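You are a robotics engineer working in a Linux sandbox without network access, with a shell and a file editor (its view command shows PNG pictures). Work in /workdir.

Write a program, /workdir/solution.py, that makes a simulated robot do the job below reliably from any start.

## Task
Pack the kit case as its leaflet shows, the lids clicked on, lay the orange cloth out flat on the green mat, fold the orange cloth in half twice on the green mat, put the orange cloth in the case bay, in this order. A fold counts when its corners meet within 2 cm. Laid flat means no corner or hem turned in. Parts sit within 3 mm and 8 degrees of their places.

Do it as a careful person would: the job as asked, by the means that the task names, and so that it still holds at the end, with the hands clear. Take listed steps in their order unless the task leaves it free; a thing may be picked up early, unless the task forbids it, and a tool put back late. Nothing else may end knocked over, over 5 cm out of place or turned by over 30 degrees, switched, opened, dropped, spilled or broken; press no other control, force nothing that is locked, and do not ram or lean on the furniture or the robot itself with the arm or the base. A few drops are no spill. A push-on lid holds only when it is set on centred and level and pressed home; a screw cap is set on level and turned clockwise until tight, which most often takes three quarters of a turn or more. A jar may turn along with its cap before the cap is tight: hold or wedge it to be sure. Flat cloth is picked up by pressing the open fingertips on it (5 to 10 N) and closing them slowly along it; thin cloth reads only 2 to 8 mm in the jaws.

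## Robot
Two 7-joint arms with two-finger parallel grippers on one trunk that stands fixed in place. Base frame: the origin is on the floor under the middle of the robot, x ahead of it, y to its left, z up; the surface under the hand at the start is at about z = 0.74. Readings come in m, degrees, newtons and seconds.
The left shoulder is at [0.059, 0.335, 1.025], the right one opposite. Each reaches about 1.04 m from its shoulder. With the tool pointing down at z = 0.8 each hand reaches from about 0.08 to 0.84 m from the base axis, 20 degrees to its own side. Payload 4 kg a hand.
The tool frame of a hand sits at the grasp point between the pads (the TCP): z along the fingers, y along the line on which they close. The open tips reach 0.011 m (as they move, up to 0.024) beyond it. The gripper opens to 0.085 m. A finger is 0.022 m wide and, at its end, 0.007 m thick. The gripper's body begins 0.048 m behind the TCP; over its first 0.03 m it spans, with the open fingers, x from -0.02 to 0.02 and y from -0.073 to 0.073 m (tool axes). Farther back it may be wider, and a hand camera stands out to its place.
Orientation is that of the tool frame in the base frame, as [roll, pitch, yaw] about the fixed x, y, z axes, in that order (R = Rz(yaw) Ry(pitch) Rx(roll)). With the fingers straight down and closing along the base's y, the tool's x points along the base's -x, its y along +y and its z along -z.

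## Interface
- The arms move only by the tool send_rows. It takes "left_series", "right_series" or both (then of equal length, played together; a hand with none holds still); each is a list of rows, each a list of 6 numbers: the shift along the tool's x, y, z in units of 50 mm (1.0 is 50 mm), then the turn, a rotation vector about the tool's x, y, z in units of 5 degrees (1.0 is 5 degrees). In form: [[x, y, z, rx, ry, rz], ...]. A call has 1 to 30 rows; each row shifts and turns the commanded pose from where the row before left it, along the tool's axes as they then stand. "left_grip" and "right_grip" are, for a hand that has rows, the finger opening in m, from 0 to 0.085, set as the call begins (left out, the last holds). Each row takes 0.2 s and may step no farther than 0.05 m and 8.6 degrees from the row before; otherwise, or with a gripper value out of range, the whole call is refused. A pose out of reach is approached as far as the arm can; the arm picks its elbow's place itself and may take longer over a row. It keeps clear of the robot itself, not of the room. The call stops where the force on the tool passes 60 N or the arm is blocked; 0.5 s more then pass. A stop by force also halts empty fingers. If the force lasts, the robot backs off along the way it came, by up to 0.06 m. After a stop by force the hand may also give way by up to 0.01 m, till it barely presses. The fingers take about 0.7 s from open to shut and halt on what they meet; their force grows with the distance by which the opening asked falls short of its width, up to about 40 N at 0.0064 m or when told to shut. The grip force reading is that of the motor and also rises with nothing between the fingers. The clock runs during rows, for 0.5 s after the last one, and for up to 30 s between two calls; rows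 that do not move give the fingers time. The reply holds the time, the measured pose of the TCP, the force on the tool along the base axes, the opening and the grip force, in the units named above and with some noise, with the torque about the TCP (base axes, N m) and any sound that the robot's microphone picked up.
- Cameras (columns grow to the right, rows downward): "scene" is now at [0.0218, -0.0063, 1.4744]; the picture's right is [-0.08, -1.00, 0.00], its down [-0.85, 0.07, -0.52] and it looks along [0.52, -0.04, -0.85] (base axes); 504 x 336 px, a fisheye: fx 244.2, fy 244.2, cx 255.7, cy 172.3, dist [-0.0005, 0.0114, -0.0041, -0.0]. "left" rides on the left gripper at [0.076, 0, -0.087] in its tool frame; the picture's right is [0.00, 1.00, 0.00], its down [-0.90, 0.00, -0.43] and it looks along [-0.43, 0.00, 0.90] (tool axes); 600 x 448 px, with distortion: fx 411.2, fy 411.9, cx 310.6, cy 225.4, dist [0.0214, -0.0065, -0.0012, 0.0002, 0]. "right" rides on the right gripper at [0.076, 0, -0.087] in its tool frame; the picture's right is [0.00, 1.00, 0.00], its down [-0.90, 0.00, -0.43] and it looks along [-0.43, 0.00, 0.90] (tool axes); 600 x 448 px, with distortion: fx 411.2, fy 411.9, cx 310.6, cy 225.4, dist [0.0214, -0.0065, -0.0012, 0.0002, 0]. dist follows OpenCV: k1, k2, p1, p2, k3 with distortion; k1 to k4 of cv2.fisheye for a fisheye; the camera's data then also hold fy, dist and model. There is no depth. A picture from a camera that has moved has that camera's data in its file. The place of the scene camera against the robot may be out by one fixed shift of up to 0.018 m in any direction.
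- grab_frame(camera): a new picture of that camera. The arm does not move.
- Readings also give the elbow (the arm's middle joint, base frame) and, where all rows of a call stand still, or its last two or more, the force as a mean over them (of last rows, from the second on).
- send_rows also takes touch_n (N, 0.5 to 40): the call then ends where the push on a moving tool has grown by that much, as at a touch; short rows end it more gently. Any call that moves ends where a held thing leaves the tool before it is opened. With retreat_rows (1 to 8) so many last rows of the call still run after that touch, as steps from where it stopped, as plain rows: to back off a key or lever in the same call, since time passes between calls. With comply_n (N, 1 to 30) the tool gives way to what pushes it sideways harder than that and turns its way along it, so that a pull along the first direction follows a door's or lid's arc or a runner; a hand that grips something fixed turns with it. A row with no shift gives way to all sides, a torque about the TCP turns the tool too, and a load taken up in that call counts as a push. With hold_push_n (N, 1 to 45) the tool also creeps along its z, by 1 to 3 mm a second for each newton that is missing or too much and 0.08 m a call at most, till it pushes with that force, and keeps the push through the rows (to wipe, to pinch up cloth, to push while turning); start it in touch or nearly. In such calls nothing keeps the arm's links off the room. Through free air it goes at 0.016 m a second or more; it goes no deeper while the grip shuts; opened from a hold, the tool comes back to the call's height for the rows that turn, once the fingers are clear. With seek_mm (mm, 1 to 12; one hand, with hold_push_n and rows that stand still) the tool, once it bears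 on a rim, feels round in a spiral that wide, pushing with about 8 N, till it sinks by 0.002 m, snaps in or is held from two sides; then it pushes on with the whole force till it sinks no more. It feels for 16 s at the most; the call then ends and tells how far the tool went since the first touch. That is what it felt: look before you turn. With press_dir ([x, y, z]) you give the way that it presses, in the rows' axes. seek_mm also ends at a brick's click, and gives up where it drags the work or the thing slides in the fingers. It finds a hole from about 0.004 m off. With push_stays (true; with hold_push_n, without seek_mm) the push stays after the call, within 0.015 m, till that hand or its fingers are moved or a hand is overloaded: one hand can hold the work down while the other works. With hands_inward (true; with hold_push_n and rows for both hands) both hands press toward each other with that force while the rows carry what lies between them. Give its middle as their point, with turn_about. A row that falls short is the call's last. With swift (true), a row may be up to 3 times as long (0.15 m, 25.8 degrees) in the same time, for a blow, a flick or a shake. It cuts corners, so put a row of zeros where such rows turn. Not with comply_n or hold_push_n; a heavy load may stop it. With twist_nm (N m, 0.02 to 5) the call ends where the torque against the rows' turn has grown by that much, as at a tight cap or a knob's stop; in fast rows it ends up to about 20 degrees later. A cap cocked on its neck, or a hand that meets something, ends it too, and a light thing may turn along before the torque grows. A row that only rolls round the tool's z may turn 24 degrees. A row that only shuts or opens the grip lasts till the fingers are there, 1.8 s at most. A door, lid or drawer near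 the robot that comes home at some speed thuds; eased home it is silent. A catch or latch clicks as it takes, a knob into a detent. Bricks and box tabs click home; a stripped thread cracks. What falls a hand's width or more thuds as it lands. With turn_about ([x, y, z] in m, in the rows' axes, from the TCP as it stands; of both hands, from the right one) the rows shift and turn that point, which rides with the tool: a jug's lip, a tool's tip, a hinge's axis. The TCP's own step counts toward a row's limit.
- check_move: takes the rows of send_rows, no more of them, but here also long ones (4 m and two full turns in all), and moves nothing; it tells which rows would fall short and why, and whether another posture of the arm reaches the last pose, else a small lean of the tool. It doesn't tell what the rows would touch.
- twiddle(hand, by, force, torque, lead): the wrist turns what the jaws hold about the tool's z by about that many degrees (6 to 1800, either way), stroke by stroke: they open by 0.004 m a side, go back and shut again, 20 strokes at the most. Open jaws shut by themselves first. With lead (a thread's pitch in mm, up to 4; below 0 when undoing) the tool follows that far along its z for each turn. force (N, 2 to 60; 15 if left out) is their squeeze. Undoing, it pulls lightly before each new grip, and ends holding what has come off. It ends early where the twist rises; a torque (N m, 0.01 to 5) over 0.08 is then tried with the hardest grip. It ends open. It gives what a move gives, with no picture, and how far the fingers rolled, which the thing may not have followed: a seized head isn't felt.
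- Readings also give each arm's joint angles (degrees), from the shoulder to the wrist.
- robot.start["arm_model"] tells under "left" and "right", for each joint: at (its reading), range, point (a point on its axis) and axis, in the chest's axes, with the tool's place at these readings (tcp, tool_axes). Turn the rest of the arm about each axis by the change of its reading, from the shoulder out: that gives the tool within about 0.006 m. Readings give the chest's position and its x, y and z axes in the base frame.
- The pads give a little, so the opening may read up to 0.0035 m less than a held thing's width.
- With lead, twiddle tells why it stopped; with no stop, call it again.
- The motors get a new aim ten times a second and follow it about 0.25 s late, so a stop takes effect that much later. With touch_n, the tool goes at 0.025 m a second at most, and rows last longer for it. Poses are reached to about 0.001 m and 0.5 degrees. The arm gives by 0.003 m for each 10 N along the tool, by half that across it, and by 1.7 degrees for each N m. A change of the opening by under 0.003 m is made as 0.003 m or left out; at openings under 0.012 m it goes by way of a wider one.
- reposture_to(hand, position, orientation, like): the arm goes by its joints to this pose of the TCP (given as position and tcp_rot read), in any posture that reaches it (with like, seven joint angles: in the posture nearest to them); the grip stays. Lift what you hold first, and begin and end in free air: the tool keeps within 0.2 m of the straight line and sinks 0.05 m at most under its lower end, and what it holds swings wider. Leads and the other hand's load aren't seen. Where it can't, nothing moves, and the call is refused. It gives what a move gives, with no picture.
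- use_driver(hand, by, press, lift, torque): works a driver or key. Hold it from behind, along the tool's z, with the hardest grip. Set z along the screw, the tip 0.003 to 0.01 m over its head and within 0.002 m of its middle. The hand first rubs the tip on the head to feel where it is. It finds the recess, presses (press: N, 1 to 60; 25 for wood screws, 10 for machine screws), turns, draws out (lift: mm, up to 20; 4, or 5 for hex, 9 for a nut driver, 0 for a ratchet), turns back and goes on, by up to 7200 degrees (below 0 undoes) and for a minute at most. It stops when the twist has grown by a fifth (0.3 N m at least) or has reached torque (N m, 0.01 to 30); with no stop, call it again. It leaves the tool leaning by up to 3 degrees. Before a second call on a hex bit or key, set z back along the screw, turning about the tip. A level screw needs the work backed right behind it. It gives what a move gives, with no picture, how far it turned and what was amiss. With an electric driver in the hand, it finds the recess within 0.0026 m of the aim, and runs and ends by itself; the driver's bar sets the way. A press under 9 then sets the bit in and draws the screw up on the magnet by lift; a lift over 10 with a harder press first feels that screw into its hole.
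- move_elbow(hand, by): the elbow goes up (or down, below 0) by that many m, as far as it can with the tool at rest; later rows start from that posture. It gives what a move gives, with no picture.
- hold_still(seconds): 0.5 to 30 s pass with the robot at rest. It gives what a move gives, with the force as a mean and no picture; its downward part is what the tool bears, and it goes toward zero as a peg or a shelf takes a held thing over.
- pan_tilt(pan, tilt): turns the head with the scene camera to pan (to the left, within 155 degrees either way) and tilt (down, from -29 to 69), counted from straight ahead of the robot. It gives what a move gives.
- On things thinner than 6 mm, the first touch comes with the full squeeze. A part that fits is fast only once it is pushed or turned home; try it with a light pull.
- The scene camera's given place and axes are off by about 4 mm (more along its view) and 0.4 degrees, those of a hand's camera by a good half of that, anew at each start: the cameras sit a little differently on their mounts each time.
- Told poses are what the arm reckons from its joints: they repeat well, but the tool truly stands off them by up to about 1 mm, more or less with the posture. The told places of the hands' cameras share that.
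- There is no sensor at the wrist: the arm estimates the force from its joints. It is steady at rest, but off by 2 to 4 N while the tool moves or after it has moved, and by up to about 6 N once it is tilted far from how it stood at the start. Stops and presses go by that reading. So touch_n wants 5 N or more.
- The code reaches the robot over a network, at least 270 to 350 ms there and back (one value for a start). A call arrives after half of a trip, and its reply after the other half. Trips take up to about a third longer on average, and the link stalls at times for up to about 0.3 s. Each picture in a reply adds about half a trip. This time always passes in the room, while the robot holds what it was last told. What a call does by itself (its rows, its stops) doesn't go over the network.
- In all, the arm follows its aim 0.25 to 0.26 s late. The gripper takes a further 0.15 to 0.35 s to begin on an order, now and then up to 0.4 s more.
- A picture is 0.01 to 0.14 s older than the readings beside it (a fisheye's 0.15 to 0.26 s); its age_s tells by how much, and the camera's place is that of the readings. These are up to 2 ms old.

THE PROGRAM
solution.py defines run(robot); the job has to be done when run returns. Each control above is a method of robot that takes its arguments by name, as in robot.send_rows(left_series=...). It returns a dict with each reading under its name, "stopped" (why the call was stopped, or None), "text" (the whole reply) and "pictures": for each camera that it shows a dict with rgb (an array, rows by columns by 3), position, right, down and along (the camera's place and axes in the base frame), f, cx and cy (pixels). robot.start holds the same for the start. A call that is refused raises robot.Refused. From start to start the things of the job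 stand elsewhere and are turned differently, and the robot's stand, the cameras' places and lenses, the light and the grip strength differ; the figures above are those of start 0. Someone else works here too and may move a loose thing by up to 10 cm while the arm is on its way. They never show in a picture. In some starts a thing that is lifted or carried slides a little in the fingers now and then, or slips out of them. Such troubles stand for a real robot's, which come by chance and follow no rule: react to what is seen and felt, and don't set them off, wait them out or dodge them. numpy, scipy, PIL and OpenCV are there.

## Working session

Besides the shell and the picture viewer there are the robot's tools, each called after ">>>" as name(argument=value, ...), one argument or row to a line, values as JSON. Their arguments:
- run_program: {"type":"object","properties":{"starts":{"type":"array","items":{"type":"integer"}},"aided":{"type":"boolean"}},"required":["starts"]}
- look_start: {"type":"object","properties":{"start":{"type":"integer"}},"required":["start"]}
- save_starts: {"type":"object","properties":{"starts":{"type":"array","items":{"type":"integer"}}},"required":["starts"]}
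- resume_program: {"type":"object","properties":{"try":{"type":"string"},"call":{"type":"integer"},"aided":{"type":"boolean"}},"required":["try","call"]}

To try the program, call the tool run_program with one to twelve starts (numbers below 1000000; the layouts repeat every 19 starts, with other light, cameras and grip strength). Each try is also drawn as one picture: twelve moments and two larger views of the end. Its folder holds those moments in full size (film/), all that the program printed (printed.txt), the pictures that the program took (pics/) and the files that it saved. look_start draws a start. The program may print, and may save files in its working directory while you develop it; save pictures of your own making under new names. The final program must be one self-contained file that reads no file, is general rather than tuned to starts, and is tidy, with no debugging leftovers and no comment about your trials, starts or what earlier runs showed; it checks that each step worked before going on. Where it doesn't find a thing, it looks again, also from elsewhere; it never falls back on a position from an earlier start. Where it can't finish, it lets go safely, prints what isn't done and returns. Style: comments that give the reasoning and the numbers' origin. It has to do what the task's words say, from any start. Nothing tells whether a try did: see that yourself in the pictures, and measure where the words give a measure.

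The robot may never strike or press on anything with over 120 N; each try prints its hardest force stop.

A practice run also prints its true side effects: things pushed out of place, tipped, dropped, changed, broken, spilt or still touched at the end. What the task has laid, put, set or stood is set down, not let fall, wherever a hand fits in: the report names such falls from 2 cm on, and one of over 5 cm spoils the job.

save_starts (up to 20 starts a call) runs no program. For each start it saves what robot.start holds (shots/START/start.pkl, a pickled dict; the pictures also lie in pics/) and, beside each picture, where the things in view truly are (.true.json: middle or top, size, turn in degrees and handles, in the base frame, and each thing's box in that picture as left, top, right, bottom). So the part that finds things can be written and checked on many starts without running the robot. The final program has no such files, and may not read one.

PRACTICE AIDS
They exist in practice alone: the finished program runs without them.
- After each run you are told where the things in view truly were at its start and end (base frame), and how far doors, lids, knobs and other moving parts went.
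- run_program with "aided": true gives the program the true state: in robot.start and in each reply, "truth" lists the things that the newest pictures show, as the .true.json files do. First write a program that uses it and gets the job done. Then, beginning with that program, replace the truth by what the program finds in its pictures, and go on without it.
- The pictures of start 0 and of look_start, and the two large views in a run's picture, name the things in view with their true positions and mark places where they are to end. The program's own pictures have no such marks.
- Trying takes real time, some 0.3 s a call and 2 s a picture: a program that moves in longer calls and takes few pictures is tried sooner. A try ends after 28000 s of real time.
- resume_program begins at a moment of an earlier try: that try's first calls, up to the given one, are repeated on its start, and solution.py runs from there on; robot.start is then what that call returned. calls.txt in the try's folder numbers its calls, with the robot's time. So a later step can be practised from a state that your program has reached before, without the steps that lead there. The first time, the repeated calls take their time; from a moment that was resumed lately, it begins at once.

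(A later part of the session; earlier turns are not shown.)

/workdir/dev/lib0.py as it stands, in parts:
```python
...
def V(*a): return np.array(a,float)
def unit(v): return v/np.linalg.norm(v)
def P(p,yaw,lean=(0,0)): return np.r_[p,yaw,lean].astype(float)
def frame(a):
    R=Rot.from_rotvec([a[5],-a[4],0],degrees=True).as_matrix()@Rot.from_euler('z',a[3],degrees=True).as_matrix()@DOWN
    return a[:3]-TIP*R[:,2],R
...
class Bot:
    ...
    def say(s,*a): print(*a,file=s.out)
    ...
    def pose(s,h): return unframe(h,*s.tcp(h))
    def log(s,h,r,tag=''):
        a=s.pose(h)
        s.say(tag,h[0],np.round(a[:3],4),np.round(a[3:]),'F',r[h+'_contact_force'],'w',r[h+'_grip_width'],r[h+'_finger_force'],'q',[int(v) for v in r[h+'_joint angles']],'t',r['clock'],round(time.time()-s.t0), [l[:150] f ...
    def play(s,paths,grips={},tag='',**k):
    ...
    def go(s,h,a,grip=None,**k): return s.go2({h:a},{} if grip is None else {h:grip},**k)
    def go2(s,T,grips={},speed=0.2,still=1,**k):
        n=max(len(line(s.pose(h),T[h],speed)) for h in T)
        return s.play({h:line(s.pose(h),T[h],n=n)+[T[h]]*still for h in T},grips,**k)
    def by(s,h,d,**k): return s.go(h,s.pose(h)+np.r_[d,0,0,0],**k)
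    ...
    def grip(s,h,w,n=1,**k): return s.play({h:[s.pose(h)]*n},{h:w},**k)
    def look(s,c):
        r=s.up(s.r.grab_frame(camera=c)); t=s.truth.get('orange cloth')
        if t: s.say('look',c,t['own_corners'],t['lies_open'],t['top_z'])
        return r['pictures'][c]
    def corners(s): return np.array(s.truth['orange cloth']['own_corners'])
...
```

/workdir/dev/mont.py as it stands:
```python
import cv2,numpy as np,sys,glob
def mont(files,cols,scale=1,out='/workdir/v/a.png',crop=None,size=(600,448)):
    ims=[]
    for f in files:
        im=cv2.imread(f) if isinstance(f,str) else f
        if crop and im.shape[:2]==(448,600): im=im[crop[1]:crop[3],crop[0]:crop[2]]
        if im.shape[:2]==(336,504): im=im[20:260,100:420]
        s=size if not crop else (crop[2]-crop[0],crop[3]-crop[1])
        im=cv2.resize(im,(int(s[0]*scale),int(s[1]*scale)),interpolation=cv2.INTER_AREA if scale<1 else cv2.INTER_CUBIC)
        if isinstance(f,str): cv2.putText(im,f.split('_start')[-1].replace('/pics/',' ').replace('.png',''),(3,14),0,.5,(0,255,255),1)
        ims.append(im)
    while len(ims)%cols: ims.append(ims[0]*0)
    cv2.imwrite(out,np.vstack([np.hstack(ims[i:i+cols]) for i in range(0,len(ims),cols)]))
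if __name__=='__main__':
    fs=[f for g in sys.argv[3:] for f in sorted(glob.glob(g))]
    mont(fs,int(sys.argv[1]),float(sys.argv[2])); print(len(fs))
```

View /workdir/v/a.png

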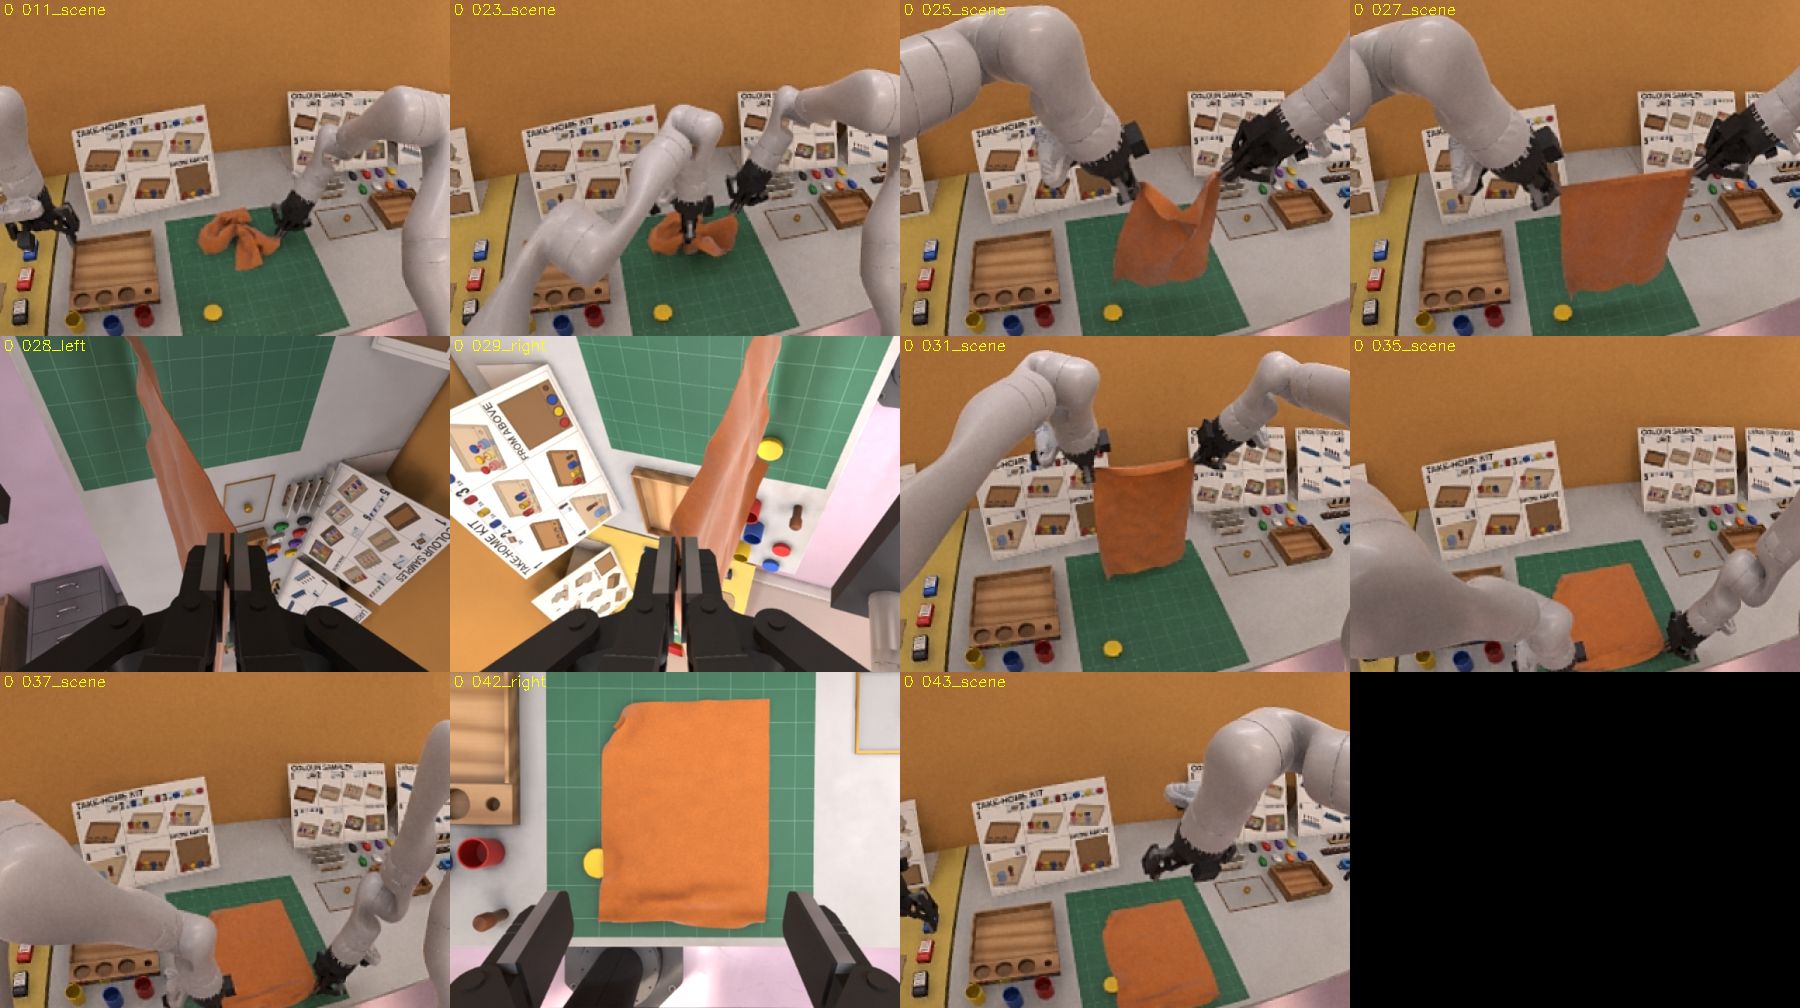

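```bash
cd /workdir; cut -c1-200 runs/005_start2/log.txt | sed -n '1,13p'; echo; cut -c1-200 runs/005_start0/log.txt | sed -n '1,13p'; grep look runs/005_start0/log.txt | tail -9; python3 -c "
import cv2
im=cv2.imread('shots/2/pics/000_right.png')[100:350,150:450];a=cv2.imread('runs/005_start0/pics/042_right.png')[20:430,170:450]
import numpy as np
cv2.imwrite('v/a.png',np.hstack([cv2.resize(im,(984,820),interpolation=cv2.INTER_CUBIC),cv2.resize(a,None,fx=2,fy=2,interpolation=cv2.INTER_CUBIC)]))"
```

```text
 r [ 0.5988 -0.2173  0.8499] [-194.   -0.    0.] F [1.6, -0.6, -0.2] w 0.0399 0.1 q [18, 41, 12, 78, -9, 60, -17] t 7.2 6 
 r [ 0.5991 -0.2166  0.7527] [-194.    0.   -0.] F [0.3, -1.3, -0.6] w 0.0399 0.0 q [19, 49, 12, 83, -12, 47, -16] t 9.2 9 
 r [ 0.5997 -0.2163  0.7407] [-194.    0.   -0.] F [0.0, -0.3, 0.8] w 0.0399 0.3 q [18, 50, 12, 83, -12, 46, -15] t 10.9 14 ["stopped in row 5 (right hand): the force on the tool changed by as much as
 r [ 0.6009 -0.2161  0.7419] [-193.    0.    0.] F [-0.5, -0.9, 7.2] w 0.0188 0.0 q [18, 50, 11, 83, -12, 46, -15] t 17.0 31 
 r [ 0.6009 -0.2155  0.7415] [-193.    0.    0.] F [-0.2, -1.1, 7.4] w 0.0 6.1 q [18, 50, 11, 83, -12, 46, -15] t 23.2 51 
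 r [ 0.5994 -0.2567  0.7574] [-194.   -0.   20.] F [-1.4, -1.7, -0.4] w 0.0 6.4 q [-6, 50, -3, 85, -23, 48, 6] t 24.8 56 
look scene [[0.504, -0.156, 0.742], [0.592, -0.258, 0.741], [0.743, -0.186, 0.741], [0.64, -0.03, 0.741]] 0.35 0.794
 l [ 0.5153 -0.0849  0.914 ] [234.  -0.  -0.] F [-1.5, -1.1, 1.1] w 0.0399 0.1 q [47, 47, 13, 54, -10, 79, -90] t 32.1 67 
 l [ 0.521  -0.1522  0.8988] [281.  -0.   0.] F [-1.8, -0.7, 2.0] w 0.0399 0.1 q [52, 57, 22, 36, -18, 87, -140] t 34.1 71 
 l [ 0.523  -0.153   0.7522] [281.  -0.  -0.] F [-0.2, -2.1, 0.2] w 0.0399 0.1 q [53, 65, 20, 48, -20, 69, -137] t 36.5 74 
 l [ 0.5224 -0.1539  0.7404] [281.   1.  -0.] F [-1.2, -2.0, 1.4] w 0.0403 0.3 q [53, 65, 21, 50, -20, 66, -137] t 38.5 79 ["stopped in row 5 (left hand): the force on the tool changed by as much as w
 l [ 0.5237 -0.1539  0.7419] [281.   1.  -0.] F [-2.4, -0.8, 7.1] w 0.0195 0.0 q [53, 65, 21, 50, -20, 66, -137] t 44.5 96 
 l [ 0.5238 -0.1533  0.742 ] [281.   0.  -0.] F [-1.5, -0.9, 7.1] w 0.0033 14.2 q [53, 65, 21, 49, -20, 67, -137] t 50.8 119 

 r [ 0.621  -0.2828  0.8498] [-203.   -0.    0.] F [-0.4, -1.3, 0.8] w 0.04 0.2 q [10, 43, 10, 75, -8, 62, -21] t 7.3 6 
 r [ 0.6215 -0.2848  0.7516] [-203.    0.   -0.] F [-1.1, 0.3, 0.8] w 0.04 0.2 q [10, 50, 9, 80, -9, 49, -20] t 9.3 10 
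 r [ 0.6215 -0.2831  0.7405] [-203.    0.   -0.] F [-1.2, 0.1, 1.1] w 0.0403 0.9 q [10, 51, 9, 81, -10, 47, -20] t 11.2 15 ["stopped in row 5 (right hand): the force on the tool changed by as much as 
 r [ 0.6223 -0.2826  0.7417] [-203.    0.    0.] F [-2.2, 0.9, 7.4] w 0.0203 0.3 q [9, 51, 9, 80, -10, 48, -20] t 17.2 31 
 r [ 0.6223 -0.2838  0.7422] [-203.    0.   -0.] F [-1.2, 0.0, 6.5] w 0.0023 12.4 q [9, 51, 9, 80, -9, 48, -20] t 23.4 48 
 r [ 0.6215 -0.3241  0.7572] [-203.    0.   20.] F [-1.6, -1.3, -0.7] w 0.0023 11.7 q [-13, 53, -4, 78, -20, 54, 0] t 24.9 54 
look scene [[0.542, -0.179, 0.741], [0.62, -0.323, 0.756], [0.774, -0.267, 0.741], [0.694, -0.141, 0.741]] 0.37 0.798
 l [ 0.5535 -0.1454  0.9072] [236.  -0.   0.] F [-0.2, -1.7, -0.2] w 0.0403 0.0 q [46, 61, 12, 25, -10, 93, -97] t 32.2 78 
 l [ 0.5572 -0.1708  0.9016] [253.   0.   0.] F [0.1, -0.5, -0.3] w 0.0403 0.1 q [45, 72, 15, 2, -15, 105, -118] t 34.0 83 ['left hand out of reach, approached as far as the arm can: row 3 (row 3: joi
 l [ 0.5599 -0.1828  0.7521] [260.  -0.  -0.] F [-0.9, -1.4, 1.5] w 0.0403 0.0 q [48, 74, 16, 25, -15, 80, -121] t 36.6 90 
 l [ 0.5604 -0.1832  0.7399] [260.   0.  -0.] F [1.3, -0.3, 1.7] w 0.0408 0.2 q [48, 75, 16, 26, -15, 79, -121] t 38.5 95 ["stopped in row 5 (left hand): the force on the tool changed by as much as wa
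 l [ 0.5602 -0.1828  0.7421] [260.  -0.  -0.] F [0.5, -0.2, 6.9] w 0.0195 0.3 q [48, 75, 15, 25, -15, 80, -121] t 44.5 113 
 l [ 0.5598 -0.1832  0.7421] [260.   0.  -0.] F [1.5, -2.8, 7.0] w 0.0023 13.4 q [48, 75, 16, 25, -15, 80, -121] t 50.7 138 
look scene [[0.434, -0.136, 1.13], [0.435, -0.292, 1.13], [0.451, -0.331, 0.809], [0.452, -0.101, 0.82]] 0.14 1.152
look scene [[0.434, -0.086, 1.13], [0.435, -0.341, 1.13], [0.446, -0.342, 0.806], [0.415, -0.111, 0.81]] 0.06 1.147
look left [[0.434, -0.086, 1.13], [0.435, -0.341, 1.131], [0.444, -0.343, 0.806], [0.414, -0.111, 0.81]] 0.06 1.147
look right [[0.434, -0.086, 1.13], [0.435, -0.341, 1.131], [0.447, -0.343, 0.806], [0.413, -0.111, 0.81]] 0.06 1.147
look scene [[0.665, -0.091, 1.099], [0.666, -0.339, 1.098], [0.663, -0.349, 0.772], [0.61, -0.117, 0.778]] 0.13 1.111
look scene [[0.354, -0.092, 0.761], [0.356, -0.337, 0.759], [0.669, -0.349, 0.742], [0.627, -0.112, 0.741]] 0.88 0.773
look scene [[0.344, -0.091, 0.746], [0.345, -0.336, 0.744], [0.669, -0.349, 0.742], [0.627, -0.112, 0.741]] 0.91 0.763
look right [[0.333, -0.091, 0.741], [0.33, -0.34, 0.741], [0.669, -0.349, 0.742], [0.627, -0.112, 0.741]] 0.93 0.763
look scene [[0.333, -0.091, 0.741], [0.33, -0.34, 0.741], [0.669, -0.349, 0.742], [0.627, -0.112, 0.741]] 0.93 0.763
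```

View /workdir/v/a.png

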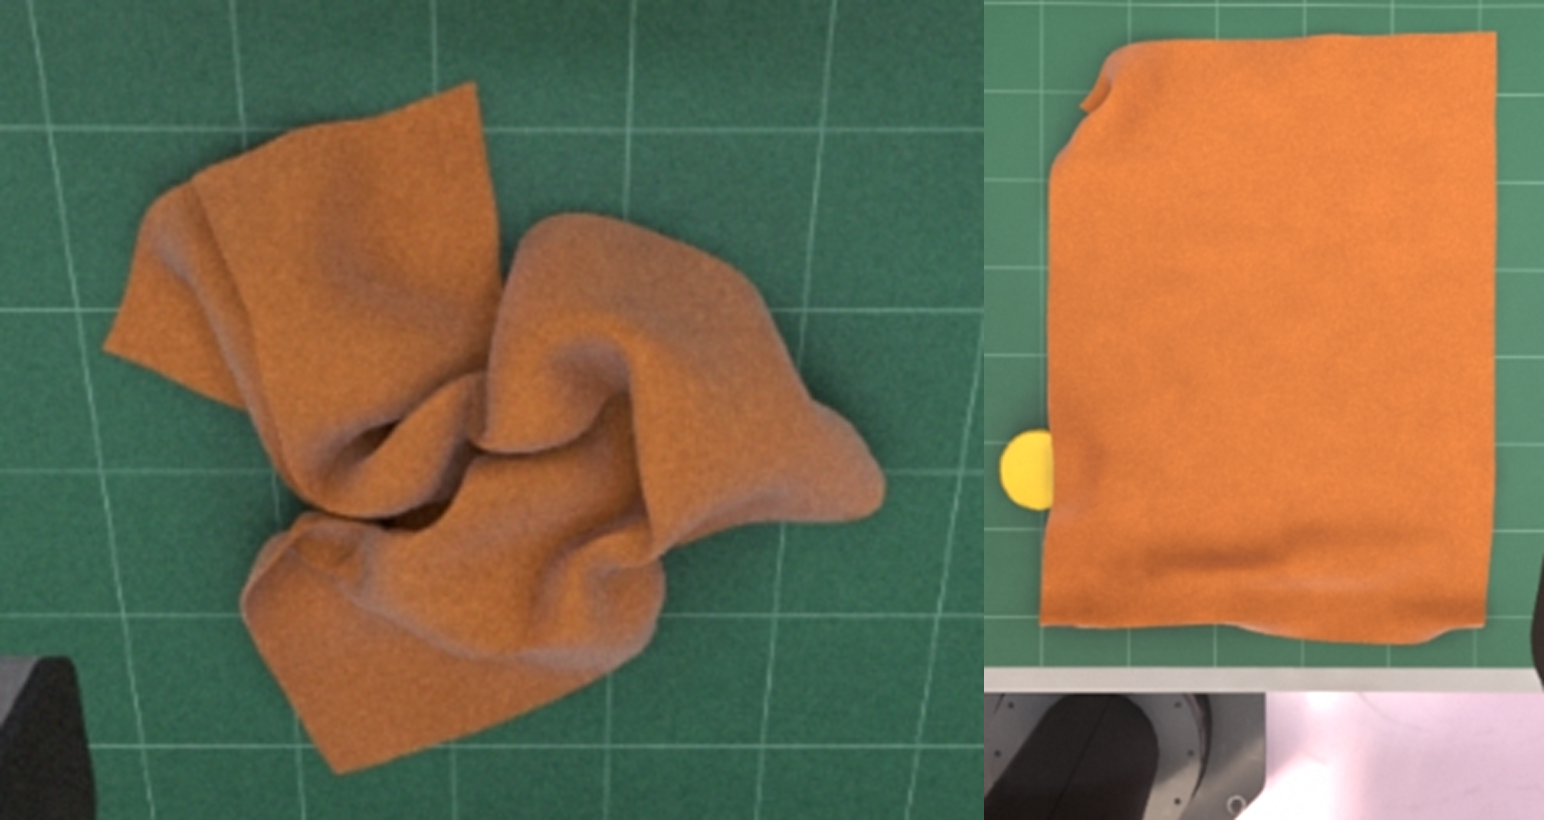

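```bash
cd /workdir
cd dev && cat > lib1.py <<'EOF'
SH={'left':V(0.06,0.335,1.025),'right':V(0.06,-0.335,1.025)}; SG={'left':1,'right':-1}
ang=lambda d:np.degrees(np.arctan2(d[1],d[0]))
dirv=lambda a:V(np.cos(np.radians(a)),np.sin(np.radians(a)))
def span(h,a):
    p,R=frame(a); return np.linalg.norm(p-0.3095*R[:,2]-SH[h])
def reach(h,a,along=None,lim=0.70):
    a=a.copy(); u=unit((a[:3]-SH[h])[:2])
    if along is not None: u=along*np.sign(along@u)
    for k in range(50):
        if span(h,a)<=lim: break
        a[4:]+=u
    return a
def clear_mat(b):
    mat=V(*b.truth['green mat']['top']); bay=V(*b.truth['case bay']['top']); k=0
    for n,t in list(b.truth.items()):
        if ('pot' in n or 'pusher' in n) and t['centre'][1]<mat[1]+0.23:
            c=t['centre']; z=t['foot_top_z'][1]-0.014-(0.01 if 'lid' not in n else 0)
            b.go('left',P([c[0],c[1],0.84],180),grip=0.07,speed=0.22); b.go('left',P([c[0],c[1],z],180)); b.grip('left',0.0); b.by('left',[0,0,0.1],still=0)
            q=bay+V(-0.04,0.07-0.07*k,0);k+=1
            b.go('left',reach('left',P([q[0],q[1],z+0.1],90),lim=0.73),still=0); b.go('left',P([q[0],q[1],z+0.007],90)); b.grip('left',0.06); b.by('left',[0,0,0.12],still=0)
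def stance(b):
    for h in H:
        if b.last[h+'_joint angles'][6]<0:
            b.up(b.r.reposture_to(hand=h,position=[0.45,0.3*SG[h],1.05],orientation=[180,0,0],like=[0,15,0,90,0,70,0]));b.log(h,b.last,'repost')
    b.go2({h:P([0.42,0.30*SG[h],1.0],180*SG[h]) for h in H},speed=0.22)
def pinch(b,h,p,yaw,w=0.04,lean=None,f=7,zs=0.83,z0=0.752):
    a=P([p[0],p[1],0.74],yaw)
    if lean is None: a=reach(h,a,dirv(yaw),0.715)
    else: a[4:]=lean
    up=a.copy();up[2]=zs
    b.go(h,reach(h,up,lim=0.72),grip=w,still=0)
    a[2]=z0; b.go(h,a,speed=0.12)
    a[2]=0.73; b.go(h,a,touch_n=5,speed=0.025,still=0)
    return b.grip(h,0.0,n=2,hold_push_n=f,tag='PINCH')
def overview(b,mat,h='right'):
    o='left' if h=='right' else 'right'
    b.go2({o:P([0.42,0.36*SG[o],0.98],180*SG[o]),h:reach(h,P([mat[0]-0.08,mat[1],1.06],180*SG[h],(25,0)))},{k:0.085 for k in H},speed=0.22)
    return b.look(h)
def both(b,x,y,z,w,yaws,lean=(0,0),speed=0.15,**k):
    return b.go2({h:reach(h,P([x,y+SG[h]*w,z],yaws[h],(lean[0],-SG[h]*lean[1]))) for h in H},speed=speed,**k)
EOF
cat > x3.py <<'EOF'
def run(robot):
    b=Bot(robot); mat=V(*b.truth['green mat']['top'])
    b.up(robot.pan_tilt(pan=-12,tilt=50)); stance(b); b.look('scene'); clear_mat(b)
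    b.go('left',P([0.45,0.2,0.95],250))
    C=b.corners(); mid=V(*b.truth['orange cloth']['centre'])
    d=unit((mid-C[1])[:2]); a1=ang(d)
    pinch(b,'right',C[1][:2]+d*0.016,-270+a1,w=0.035); b.look('right')
    b.go('right',b.pose('right')+V(0,-0.02,0.02,0,0,25),speed=0.1)
    b.look('scene');C=b.corners()
    d=unit((mid-C[0])[:2]); a0=ang(d)
    pinch(b,'left',C[0][:2]+d*0.016,270+a0,w=0.035); b.look('left')
    edge=mat[0]-0.245; y=mat[1]; Y={'left':270,'right':-270}
    b.go2({h:reach(h,b.pose(h)+V(-0.03,0,0.1,0,0,0)) for h in H},speed=0.12,still=0)
    both(b,edge+0.12,y,1.08,0.08,Y,(15,25))
    both(b,edge+0.12,y,1.08,0.16,Y,(15,25),speed=0.025,touch_n=5,still=0)
    w=(b.pose('left')[1]-b.pose('right')[1])/2-0.004
    b.look('scene')
    both(b,edge-0.04,y,1.08,w,Y,(0,15),still=0)
    both(b,edge-0.04,y,0.85,w,Y,(0,15),still=0)
    both(b,edge+0.04,y,0.78,w,Y,(0,10),still=0); b.look('scene')
    both(b,edge+0.37,y,0.765,w,Y,(0,0),speed=0.12,still=0)
    both(b,edge+0.38,y,0.75,w,Y,(0,0)); b.look('scene'); b.look('left')
    b.play({h:[b.pose(h)]*3 for h in H},{h:0.04 for h in H}); b.look('left')
    b.go2({h:reach(h,b.pose(h)+V(0.01,0,0.07,0,0,0)) for h in H},speed=0.12,still=0)
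    overview(b,mat)
EOF
cat lib0.py lib1.py x3.py > ../solution.py
```

```text
(no output)
```

>>> run_program(
  starts=[0,4,5],
  aided=true,
)

```text
start 0: the program ran to its end; ended at 81 s after 41 calls; force stops 0; side effects: none; picture: runs/006_start0/film.png
truly, at the start (base frame, m): red parts pot middle [0.435, 0.073, 0.761], turned -96.0 degrees; yellow parts pot middle [0.439, 0.249, 0.761], turned -89.0 degrees; blue parts pot middle [0.419, 0.152, 0.761], turned -117.0 degrees; dark pusher middle [0.341, 0.055, 0.768], turned -179.0 degrees; red pot lid middle [0.346, 0.214, 0.748], turned 1.0 degrees; yellow pot lid middle [0.42, -0.093, 0.748], turned -145.0 degrees; blue pot lid middle [0.358, 0.3, 0.748], turned 106.0 degrees; orange cloth middle [0.657, -0.2, 0.758], its own corners [[0.542, -0.182, 0.741], [0.614, -0.3, 0.741], [0.774, -0.268, 0.741], [0.694, -0.141, 0.741]], 33% lying open; green mat top [0.535, -0.215, 0.74], turned -90.0 degrees; case bay top [0.621, 0.15, 0.746], turned -90.0 degrees; kit case middle [0.595, 0.15, 0.755], turned -90.0 degrees; black lock pack middle [0.495, 0.42, 0.748], turned -86.0 degrees; red lock pack middle [0.605, 0.42, 0.748], turned -93.0 degrees; blue lock pack middle [0.715, 0.42, 0.748], turned -88.0 degrees; brown mailer right inner wall middle [0.555, 0.521, 0.741], turned to 0.0 degrees (shut 90.0, open 0.0); brown mailer right wall top middle [0.555, 0.555, 0.741], turned to 0.0 degrees (shut 90.0, open 0.0)
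truly, at the end (base frame, m): red parts pot middle [0.435, 0.073, 0.761], turned -96.0 degrees; yellow parts pot middle [0.439, 0.249, 0.761], turned -89.0 degrees; blue parts pot middle [0.419, 0.152, 0.761], turned -117.0 degrees; dark pusher middle [0.341, 0.055, 0.768], turned -179.0 degrees; red pot lid middle [0.346, 0.214, 0.748], turned 1.0 degrees; yellow pot lid middle [0.579, 0.22, 0.754], turned 125.0 degrees; blue pot lid middle [0.358, 0.3, 0.748], turned 106.0 degrees; orange cloth middle [0.524, -0.231, 0.741], its own corners [[0.654, -0.095, 0.752], [0.664, -0.343, 0.748], [0.355, -0.369, 0.741], [0.346, -0.113, 0.744]], 92% lying open; green mat top [0.535, -0.215, 0.74], turned -90.0 degrees; case bay top [0.621, 0.15, 0.746], turned -90.0 degrees; black lock pack middle [0.495, 0.42, 0.748], turned -86.0 degrees; red lock pack middle [0.605, 0.42, 0.748], turned -93.0 degrees; brown mailer right inner wall middle [0.555, 0.521, 0.741], turned to 0.0 degrees (shut 90.0, open 0.0); brown mailer right wall top middle [0.555, 0.555, 0.741], turned to 0.0 degrees (shut 90.0, open 0.0); brown mailer right front ear middle [0.468, 0.6, 0.741], turned to -0.0 degrees (shut 90.0, open 0.0); kit case middle [0.595, 0.15, 0.755], turned -90.0 degrees
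truly, parts that move: brown mailer right inner wall turns from 90 (shut) to 0 (open) degrees: 0 at the start, 0 to 0 on the way, 0 at the end; brown mailer right wall top turns from 90 (shut) to 0 (open) degrees: 0 at the start, 0 to 0 on the way, 0 at the end; brown mailer right front ear turns from 90 (shut) to 0 (open) degrees: -0 at the start, -0 to -0 on the way, -0 at the end; brown mailer right outer wall turns from 90 (shut) to 0 (open) degrees: -0 at the start, -0 to -0 on the way, -0 at the end; brown mailer right back ear turns from 90 (shut) to 0 (open) degrees: 0 at the start, 0 to 0 on the way, 0 at the end

start 4: the program ran to its end; ended at 102 s after 49 calls; force stops 0; side effects: none; picture: runs/006_start4/film.png
truly, at the start (base frame, m): red parts pot middle [0.459, 0.19, 0.761], turned -108.0 degrees; yellow parts pot middle [0.466, 0.29, 0.761], turned -105.0 degrees; blue parts pot middle [0.456, -0.017, 0.761], turned -108.0 degrees; dark pusher middle [0.463, 0.077, 0.768], turned -17.0 degrees; red pot lid middle [0.379, 0.254, 0.748], turned -28.0 degrees; yellow pot lid middle [0.386, 0.129, 0.748], turned -156.0 degrees; blue pot lid middle [0.376, 0.057, 0.748], turned 79.0 degrees; orange cloth middle [0.66, -0.119, 0.759], its own corners [[0.573, -0.099, 0.741], [0.646, -0.211, 0.741], [0.643, -0.194, 0.743], [0.71, -0.046, 0.741]], 26% lying open; green mat top [0.585, -0.165, 0.74], turned -90.0 degrees; case bay top [0.671, 0.2, 0.746], turned -90.0 degrees; kit case middle [0.645, 0.2, 0.755], turned -90.0 degrees; black lock pack middle [0.545, 0.47, 0.748], turned -86.0 degrees; clear case lid middle [0.7, -0.522, 0.751], turned -90.0 degrees; red lock pack middle [0.655, 0.47, 0.748], turned -93.0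 degrees
truly, at the end (base frame, m): red parts pot middle [0.459, 0.19, 0.761], turned -108.0 degrees; yellow parts pot middle [0.466, 0.29, 0.761], turned -105.0 degrees; blue parts pot middle [0.632, 0.27, 0.767], turned 162.0 degrees; dark pusher middle [0.463, 0.077, 0.768], turned -17.0 degrees; red pot lid middle [0.379, 0.254, 0.748], turned -28.0 degrees; yellow pot lid middle [0.386, 0.129, 0.748], turned -156.0 degrees; blue pot lid middle [0.631, 0.199, 0.754], turned -10.0 degrees; orange cloth middle [0.632, -0.185, 0.747], its own corners [[0.712, 0.004, 0.741], [0.498, -0.119, 0.741], [0.732, -0.327, 0.757], [0.504, -0.248, 0.741]], 52% lying open; green mat top [0.585, -0.165, 0.74], turned -90.0 degrees; case bay top [0.671, 0.2, 0.746], turned -90.0 degrees; black lock pack middle [0.545, 0.47, 0.748], turned -86.0 degrees; red lock pack middle [0.655, 0.47, 0.748], turned -93.0 degrees; kit case middle [0.645, 0.2, 0.755], turned -90.0 degrees; brown mailer right inner wall middle [0.605, 0.571, 0.741], turned to 0.0 degrees (shut 90.0, open 0.0); brown mailer right front ear middle [0.518, 0.65, 0.741], turned to -0.0 degrees (shut 90.0, open 0.0); brown mailer right wall top middle [0.605, 0.605, 0.741], turned to 0.0 degrees (shut 90.0, open 0.0)
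truly, parts that move: brown mailer right inner wall turns from 90 (shut) to 0 (open) degrees: 0 at the start, 0 to 0 on the way, 0 at the end; brown mailer right front ear turns from 90 (shut) to 0 (open) degrees: -0 at the start, -0 to -0 on the way, -0 at the end; brown mailer right wall top turns from 90 (shut) to 0 (open) degrees: 0 at the start, 0 to 0 on the way, 0 at the end; brown mailer right outer wall turns from 90 (shut) to 0 (open) degrees: -0 at the start, -0 to -0 on the way, -0 at the end

start 5: the program ran to its end; ended at 93 s after 42 calls; force stops 0; side effects: none; picture: runs/006_start5/film.png
truly, at the start (base frame, m): red parts pot middle [0.583, 0.152, 0.761], turned -104.0 degrees; yellow parts pot middle [0.534, 0.376, 0.761], turned -85.0 degrees; blue parts pot middle [0.524, 0.077, 0.761], turned -17.0 degrees; dark pusher middle [0.479, 0.346, 0.768], turned 2.0 degrees; red pot lid middle [0.492, 0.286, 0.748], turned -84.0 degrees; yellow pot lid middle [0.511, 0.185, 0.748], turned -67.0 degrees; blue pot lid middle [0.573, 0.296, 0.748], turned 71.0 degrees; orange cloth middle [0.77, -0.131, 0.759], its own corners [[0.653, -0.098, 0.761], [0.715, -0.222, 0.741], [0.755, -0.194, 0.741], [0.842, -0.07, 0.741]], 27% lying open; green mat top [0.685, -0.115, 0.74], turned -90.0 degrees; case bay top [0.771, 0.25, 0.746], turned -90.0 degrees; black lock pack middle [0.645, 0.52, 0.748], turned -86.0 degrees; kit case middle [0.745, 0.25, 0.755], turned -90.0 degrees; red lock pack middle [0.755, 0.52, 0.748], turned -93.0 degrees; brown mailer right inner wall middle [0.705, 0.621, 0.741], turned to 0.0 degrees (shut 90.0, open 0.0); brown mailer right wall top middle [0.705, 0.655, 0.741], turned to 0.0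 degrees (shut 90.0, open 0.0); brown mailer right front ear middle [0.618, 0.7, 0.741], turned to -0.0 degrees (shut 90.0, open 0.0)
truly, at the end (base frame, m): red parts pot middle [0.583, 0.152, 0.761], turned -104.0 degrees; yellow parts pot middle [0.534, 0.376, 0.761], turned -85.0 degrees; blue parts pot middle [0.731, 0.32, 0.767], turned -100.0 degrees; dark pusher middle [0.479, 0.346, 0.768], turned 2.0 degrees; red pot lid middle [0.492, 0.286, 0.748], turned -84.0 degrees; yellow pot lid middle [0.511, 0.185, 0.748], turned -67.0 degrees; blue pot lid middle [0.573, 0.296, 0.748], turned 71.0 degrees; orange cloth middle [0.691, -0.12, 0.742], its own corners [[0.823, 0.005, 0.753], [0.809, -0.232, 0.743], [0.515, -0.247, 0.741], [0.523, 0.01, 0.743]], 91% lying open; green mat top [0.685, -0.115, 0.74], turned -90.0 degrees; case bay top [0.771, 0.25, 0.746], turned -90.0 degrees; black lock pack middle [0.645, 0.52, 0.748], turned -86.0 degrees; kit case middle [0.745, 0.25, 0.755], turned -90.0 degrees
truly, parts that move: brown mailer right inner wall turns from 90 (shut) to 0 (open) degrees: 0 at the start, 0 to 0 on the way, 0 at the end; brown mailer right wall top turns from 90 (shut) to 0 (open) degrees: 0 at the start, 0 to 0 on the way, 0 at the end; brown mailer right front ear turns from 90 (shut) to 0 (open) degrees: -0 at the start, -0 to -0 on the way, -0 at the end
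```

```bash
cd /workdir; grep -h PINCH runs/006*/log.txt | cut -c1-160; grep -h "reach\|block" runs/006*/log.txt | cut -c1-250; grep look runs/006_start0/log.txt | tail -5; python3 - <<'EOF'
import sys,glob; sys.path.insert(0,'dev')
from mont import mont
fs=[]
for s in (0,4,5):
    f=sorted(glob.glob(f'runs/006_start{s}/pics/*.png'))[4:]
    fs+=[f[i] for i in (0,2,3,7,8)]
mont(fs,5,0.66)
EOF
```

```text
PINCH r [ 0.6211 -0.2846  0.7422] [-203.    0.    0.] F [-1.6, -1.2, 8.1] w 0.0021 39.7 q [4, 51, 0, 80, -1, 47, -26] t 36.1 86 
PINCH l [ 0.5592 -0.1846  0.7417] [261.  -0.  -2.] F [-1.2, 1.6, 6.6] w 0.0013 40.0 q [45, 73, 0, 29, -2, 75, -125] t 48.2 147 
PINCH r [ 0.6487 -0.1945  0.7423] [-189.    0.    0.] F [-1.8, 1.7, 7.5] w 0.0016 38.1 q [4, 57, -16, 69, 16, 55, -32] t 55.5 133 
PINCH l [ 0.5891 -0.1046  0.7414] [257.   0.  -0.] F [-2.0, -1.2, 6.9] w 0.0012 38.1 q [37, 67, -5, 42, 4, 69, -118] t 67.8 199 
PINCH r [ 0.7244 -0.2086  0.7423] [-211.    0.   -0.] F [0.1, -2.6, 8.0] w 0.0025 19.9 q [12, 65, 7, 46, -6, 67, -38] t 45.0 104 
PINCH l [ 0.6638 -0.1097  0.743 ] [257.  -4. -18.] F [-0.9, 1.2, 8.0] w 0.004 4.4 q [28, 75, 2, 28, -20, 72, -100] t 62.1 195 
look scene [[0.329, -0.094, 0.778], [0.33, -0.336, 0.779], [0.283, -0.352, 0.475], [0.244, -0.117, 0.477]] 0.19 0.797
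look scene [[0.67, -0.094, 0.748], [0.669, -0.336, 0.748], [0.355, -0.369, 0.741], [0.346, -0.113, 0.744]] 0.91 0.764
look left [[0.67, -0.094, 0.748], [0.669, -0.336, 0.748], [0.355, -0.369, 0.741], [0.346, -0.113, 0.744]] 0.91 0.764
look left [[0.654, -0.095, 0.752], [0.664, -0.343, 0.748], [0.355, -0.369, 0.741], [0.346, -0.113, 0.744]] 0.92 0.761
look right [[0.654, -0.095, 0.752], [0.664, -0.343, 0.748], [0.355, -0.369, 0.741], [0.346, -0.113, 0.744]] 0.92 0.761
```

View /workdir/v/a.png

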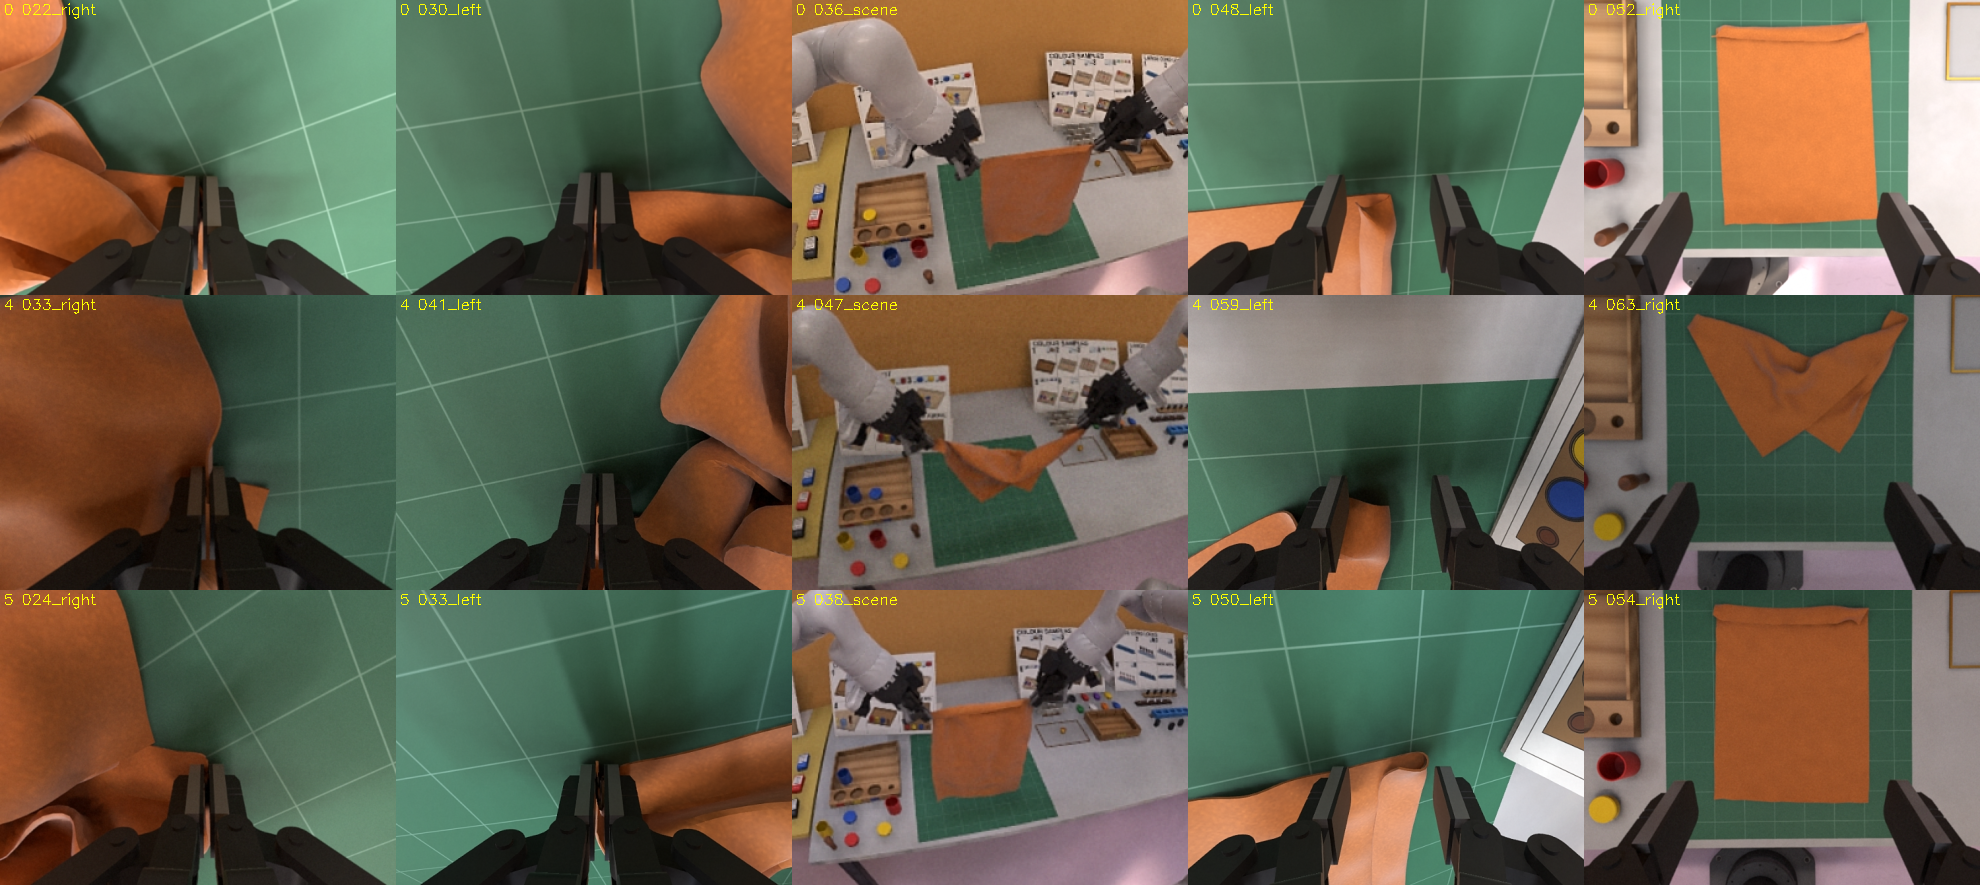

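```bash
cd /workdir; python3 - <<'EOF'
import cv2,numpy as np
a=cv2.imread('runs/006_start5/pics/050_left.png')[208:448,170:430]
b=cv2.imread('runs/006_start0/pics/048_left.png')[208:448,170:430]
c=cv2.imread('runs/006_start0/pics/052_right.png')[20:90,185:445]
d=cv2.imread('runs/006_start5/pics/054_right.png')[10:80,185:445]
e=cv2.imread('runs/006_start0/pics/022_right.png')[208:448,170:430]
g=lambda i,f=2.5:cv2.resize(i,None,fx=f,fy=f,interpolation=cv2.INTER_CUBIC)
top=np.hstack([g(a),g(b),g(e)]);bot=np.hstack([g(c,3.75),g(d,3.75)])
cv2.imwrite('v/a.png',np.vstack([top,bot[:,:top.shape[1]]]))
EOF
```

```text
(no output)
```

View /workdir/v/a.png

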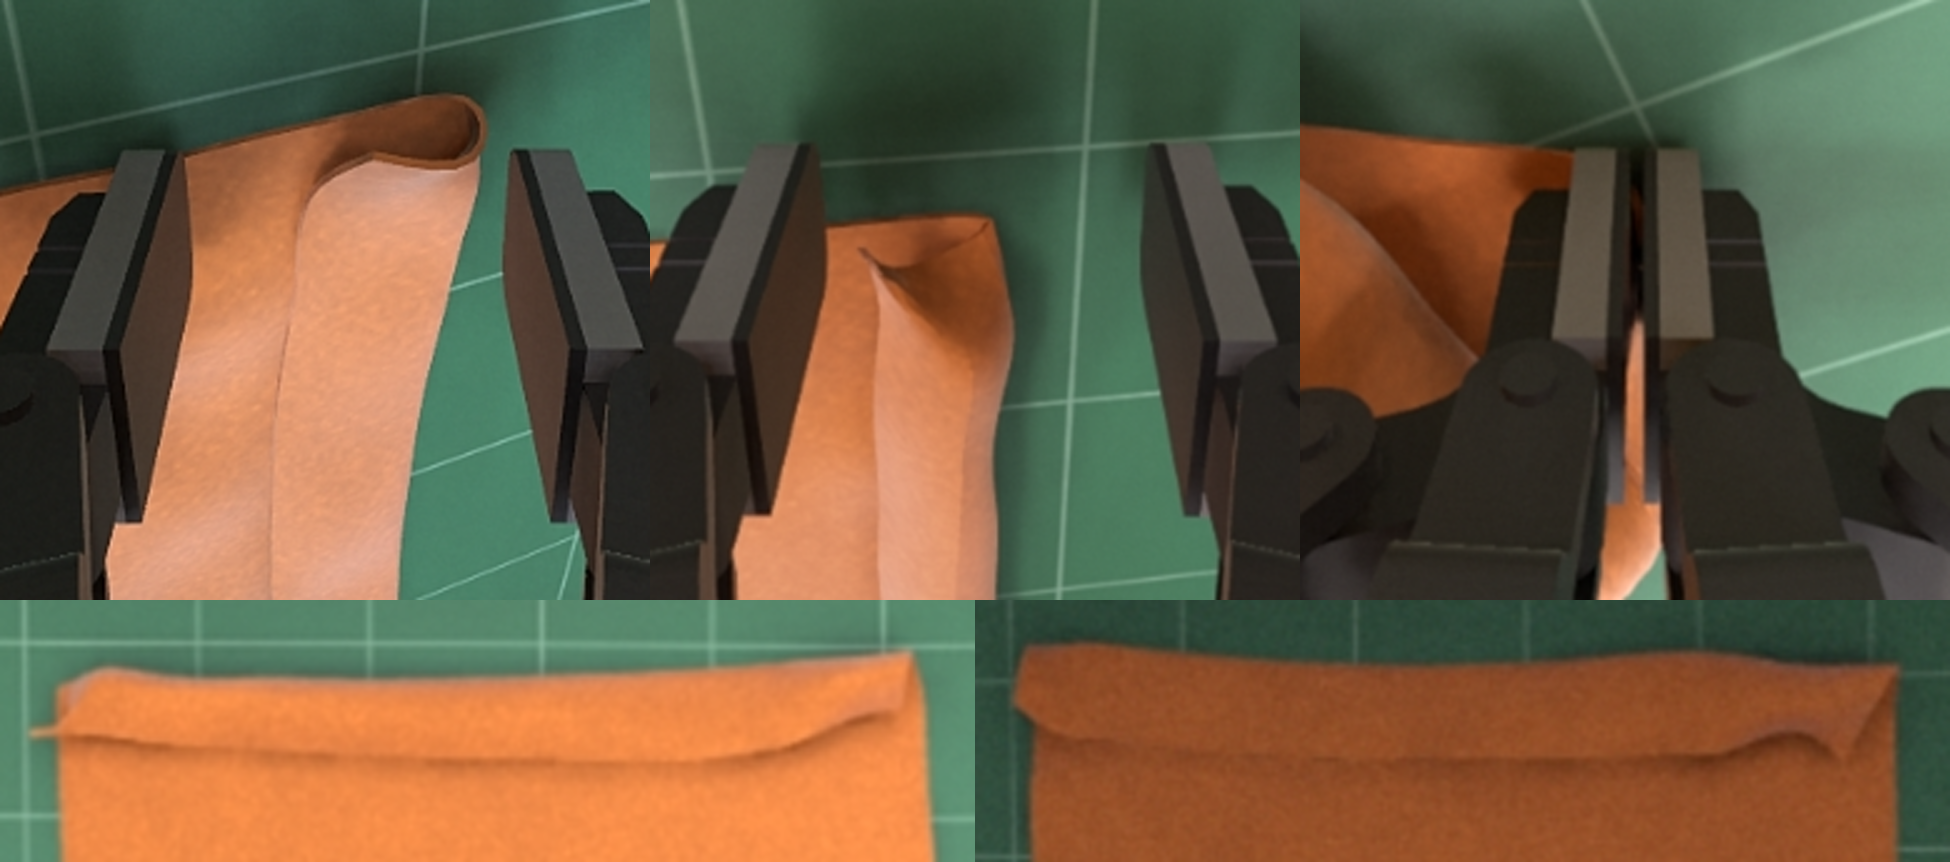

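```bash
cd /workdir
cd dev && cat > x4.py <<'EOF'
def run(robot):
    b=Bot(robot); b.look('right'); b.look('scene'); mat=V(*b.truth['green mat']['top'])
    b.go('right',P([0.45,-0.3,0.9],-180))
    for k,(w,off) in enumerate([(0.014,0.0),(0.02,0.0),(0.026,-0.004),(0.04,-0.018)]):
        for h,i,a in (('right',2,45),('left',3,0)):
            b.look('scene'); C=b.corners(); d=dirv(a if h=='right' else -a)
            side=V(0,0) if h=='right' else V(0,-0.011)
            p=C[i][:2]+d*(w/2+off+(0.004 if h=='right' else 0))+side
            yaw=(-270+a) if h=='right' else 270-a
            b.say('=== ',h,w,off,C[i],p)
            pinch(b,h,p,yaw,w=w,zs=0.79)
            a0=b.pose(h); b.look(h)
            b.by(h,np.r_[d*0.01,0.04],speed=0.1); b.look(h); b.say('CORNER rel tip',np.round(b.corners()[i]-b.pose(h)[:3],4),'top',b.truth['orange cloth']['top_z']-b.pose(h)[2])
            a0[2]=0.744; b.go(h,a0,speed=0.1); b.grip(h,0.03,n=2); b.by(h,[0,0,0.04]); b.look(h); b.say('MOVED',b.corners()[i]-C[i])
            b.go(h,b.pose(h)+V(0,0.05*SG[h],0.05,0,0,0))
EOF
cat lib0.py lib1.py x4.py > ../solution.py
```

```text
(no output)
```

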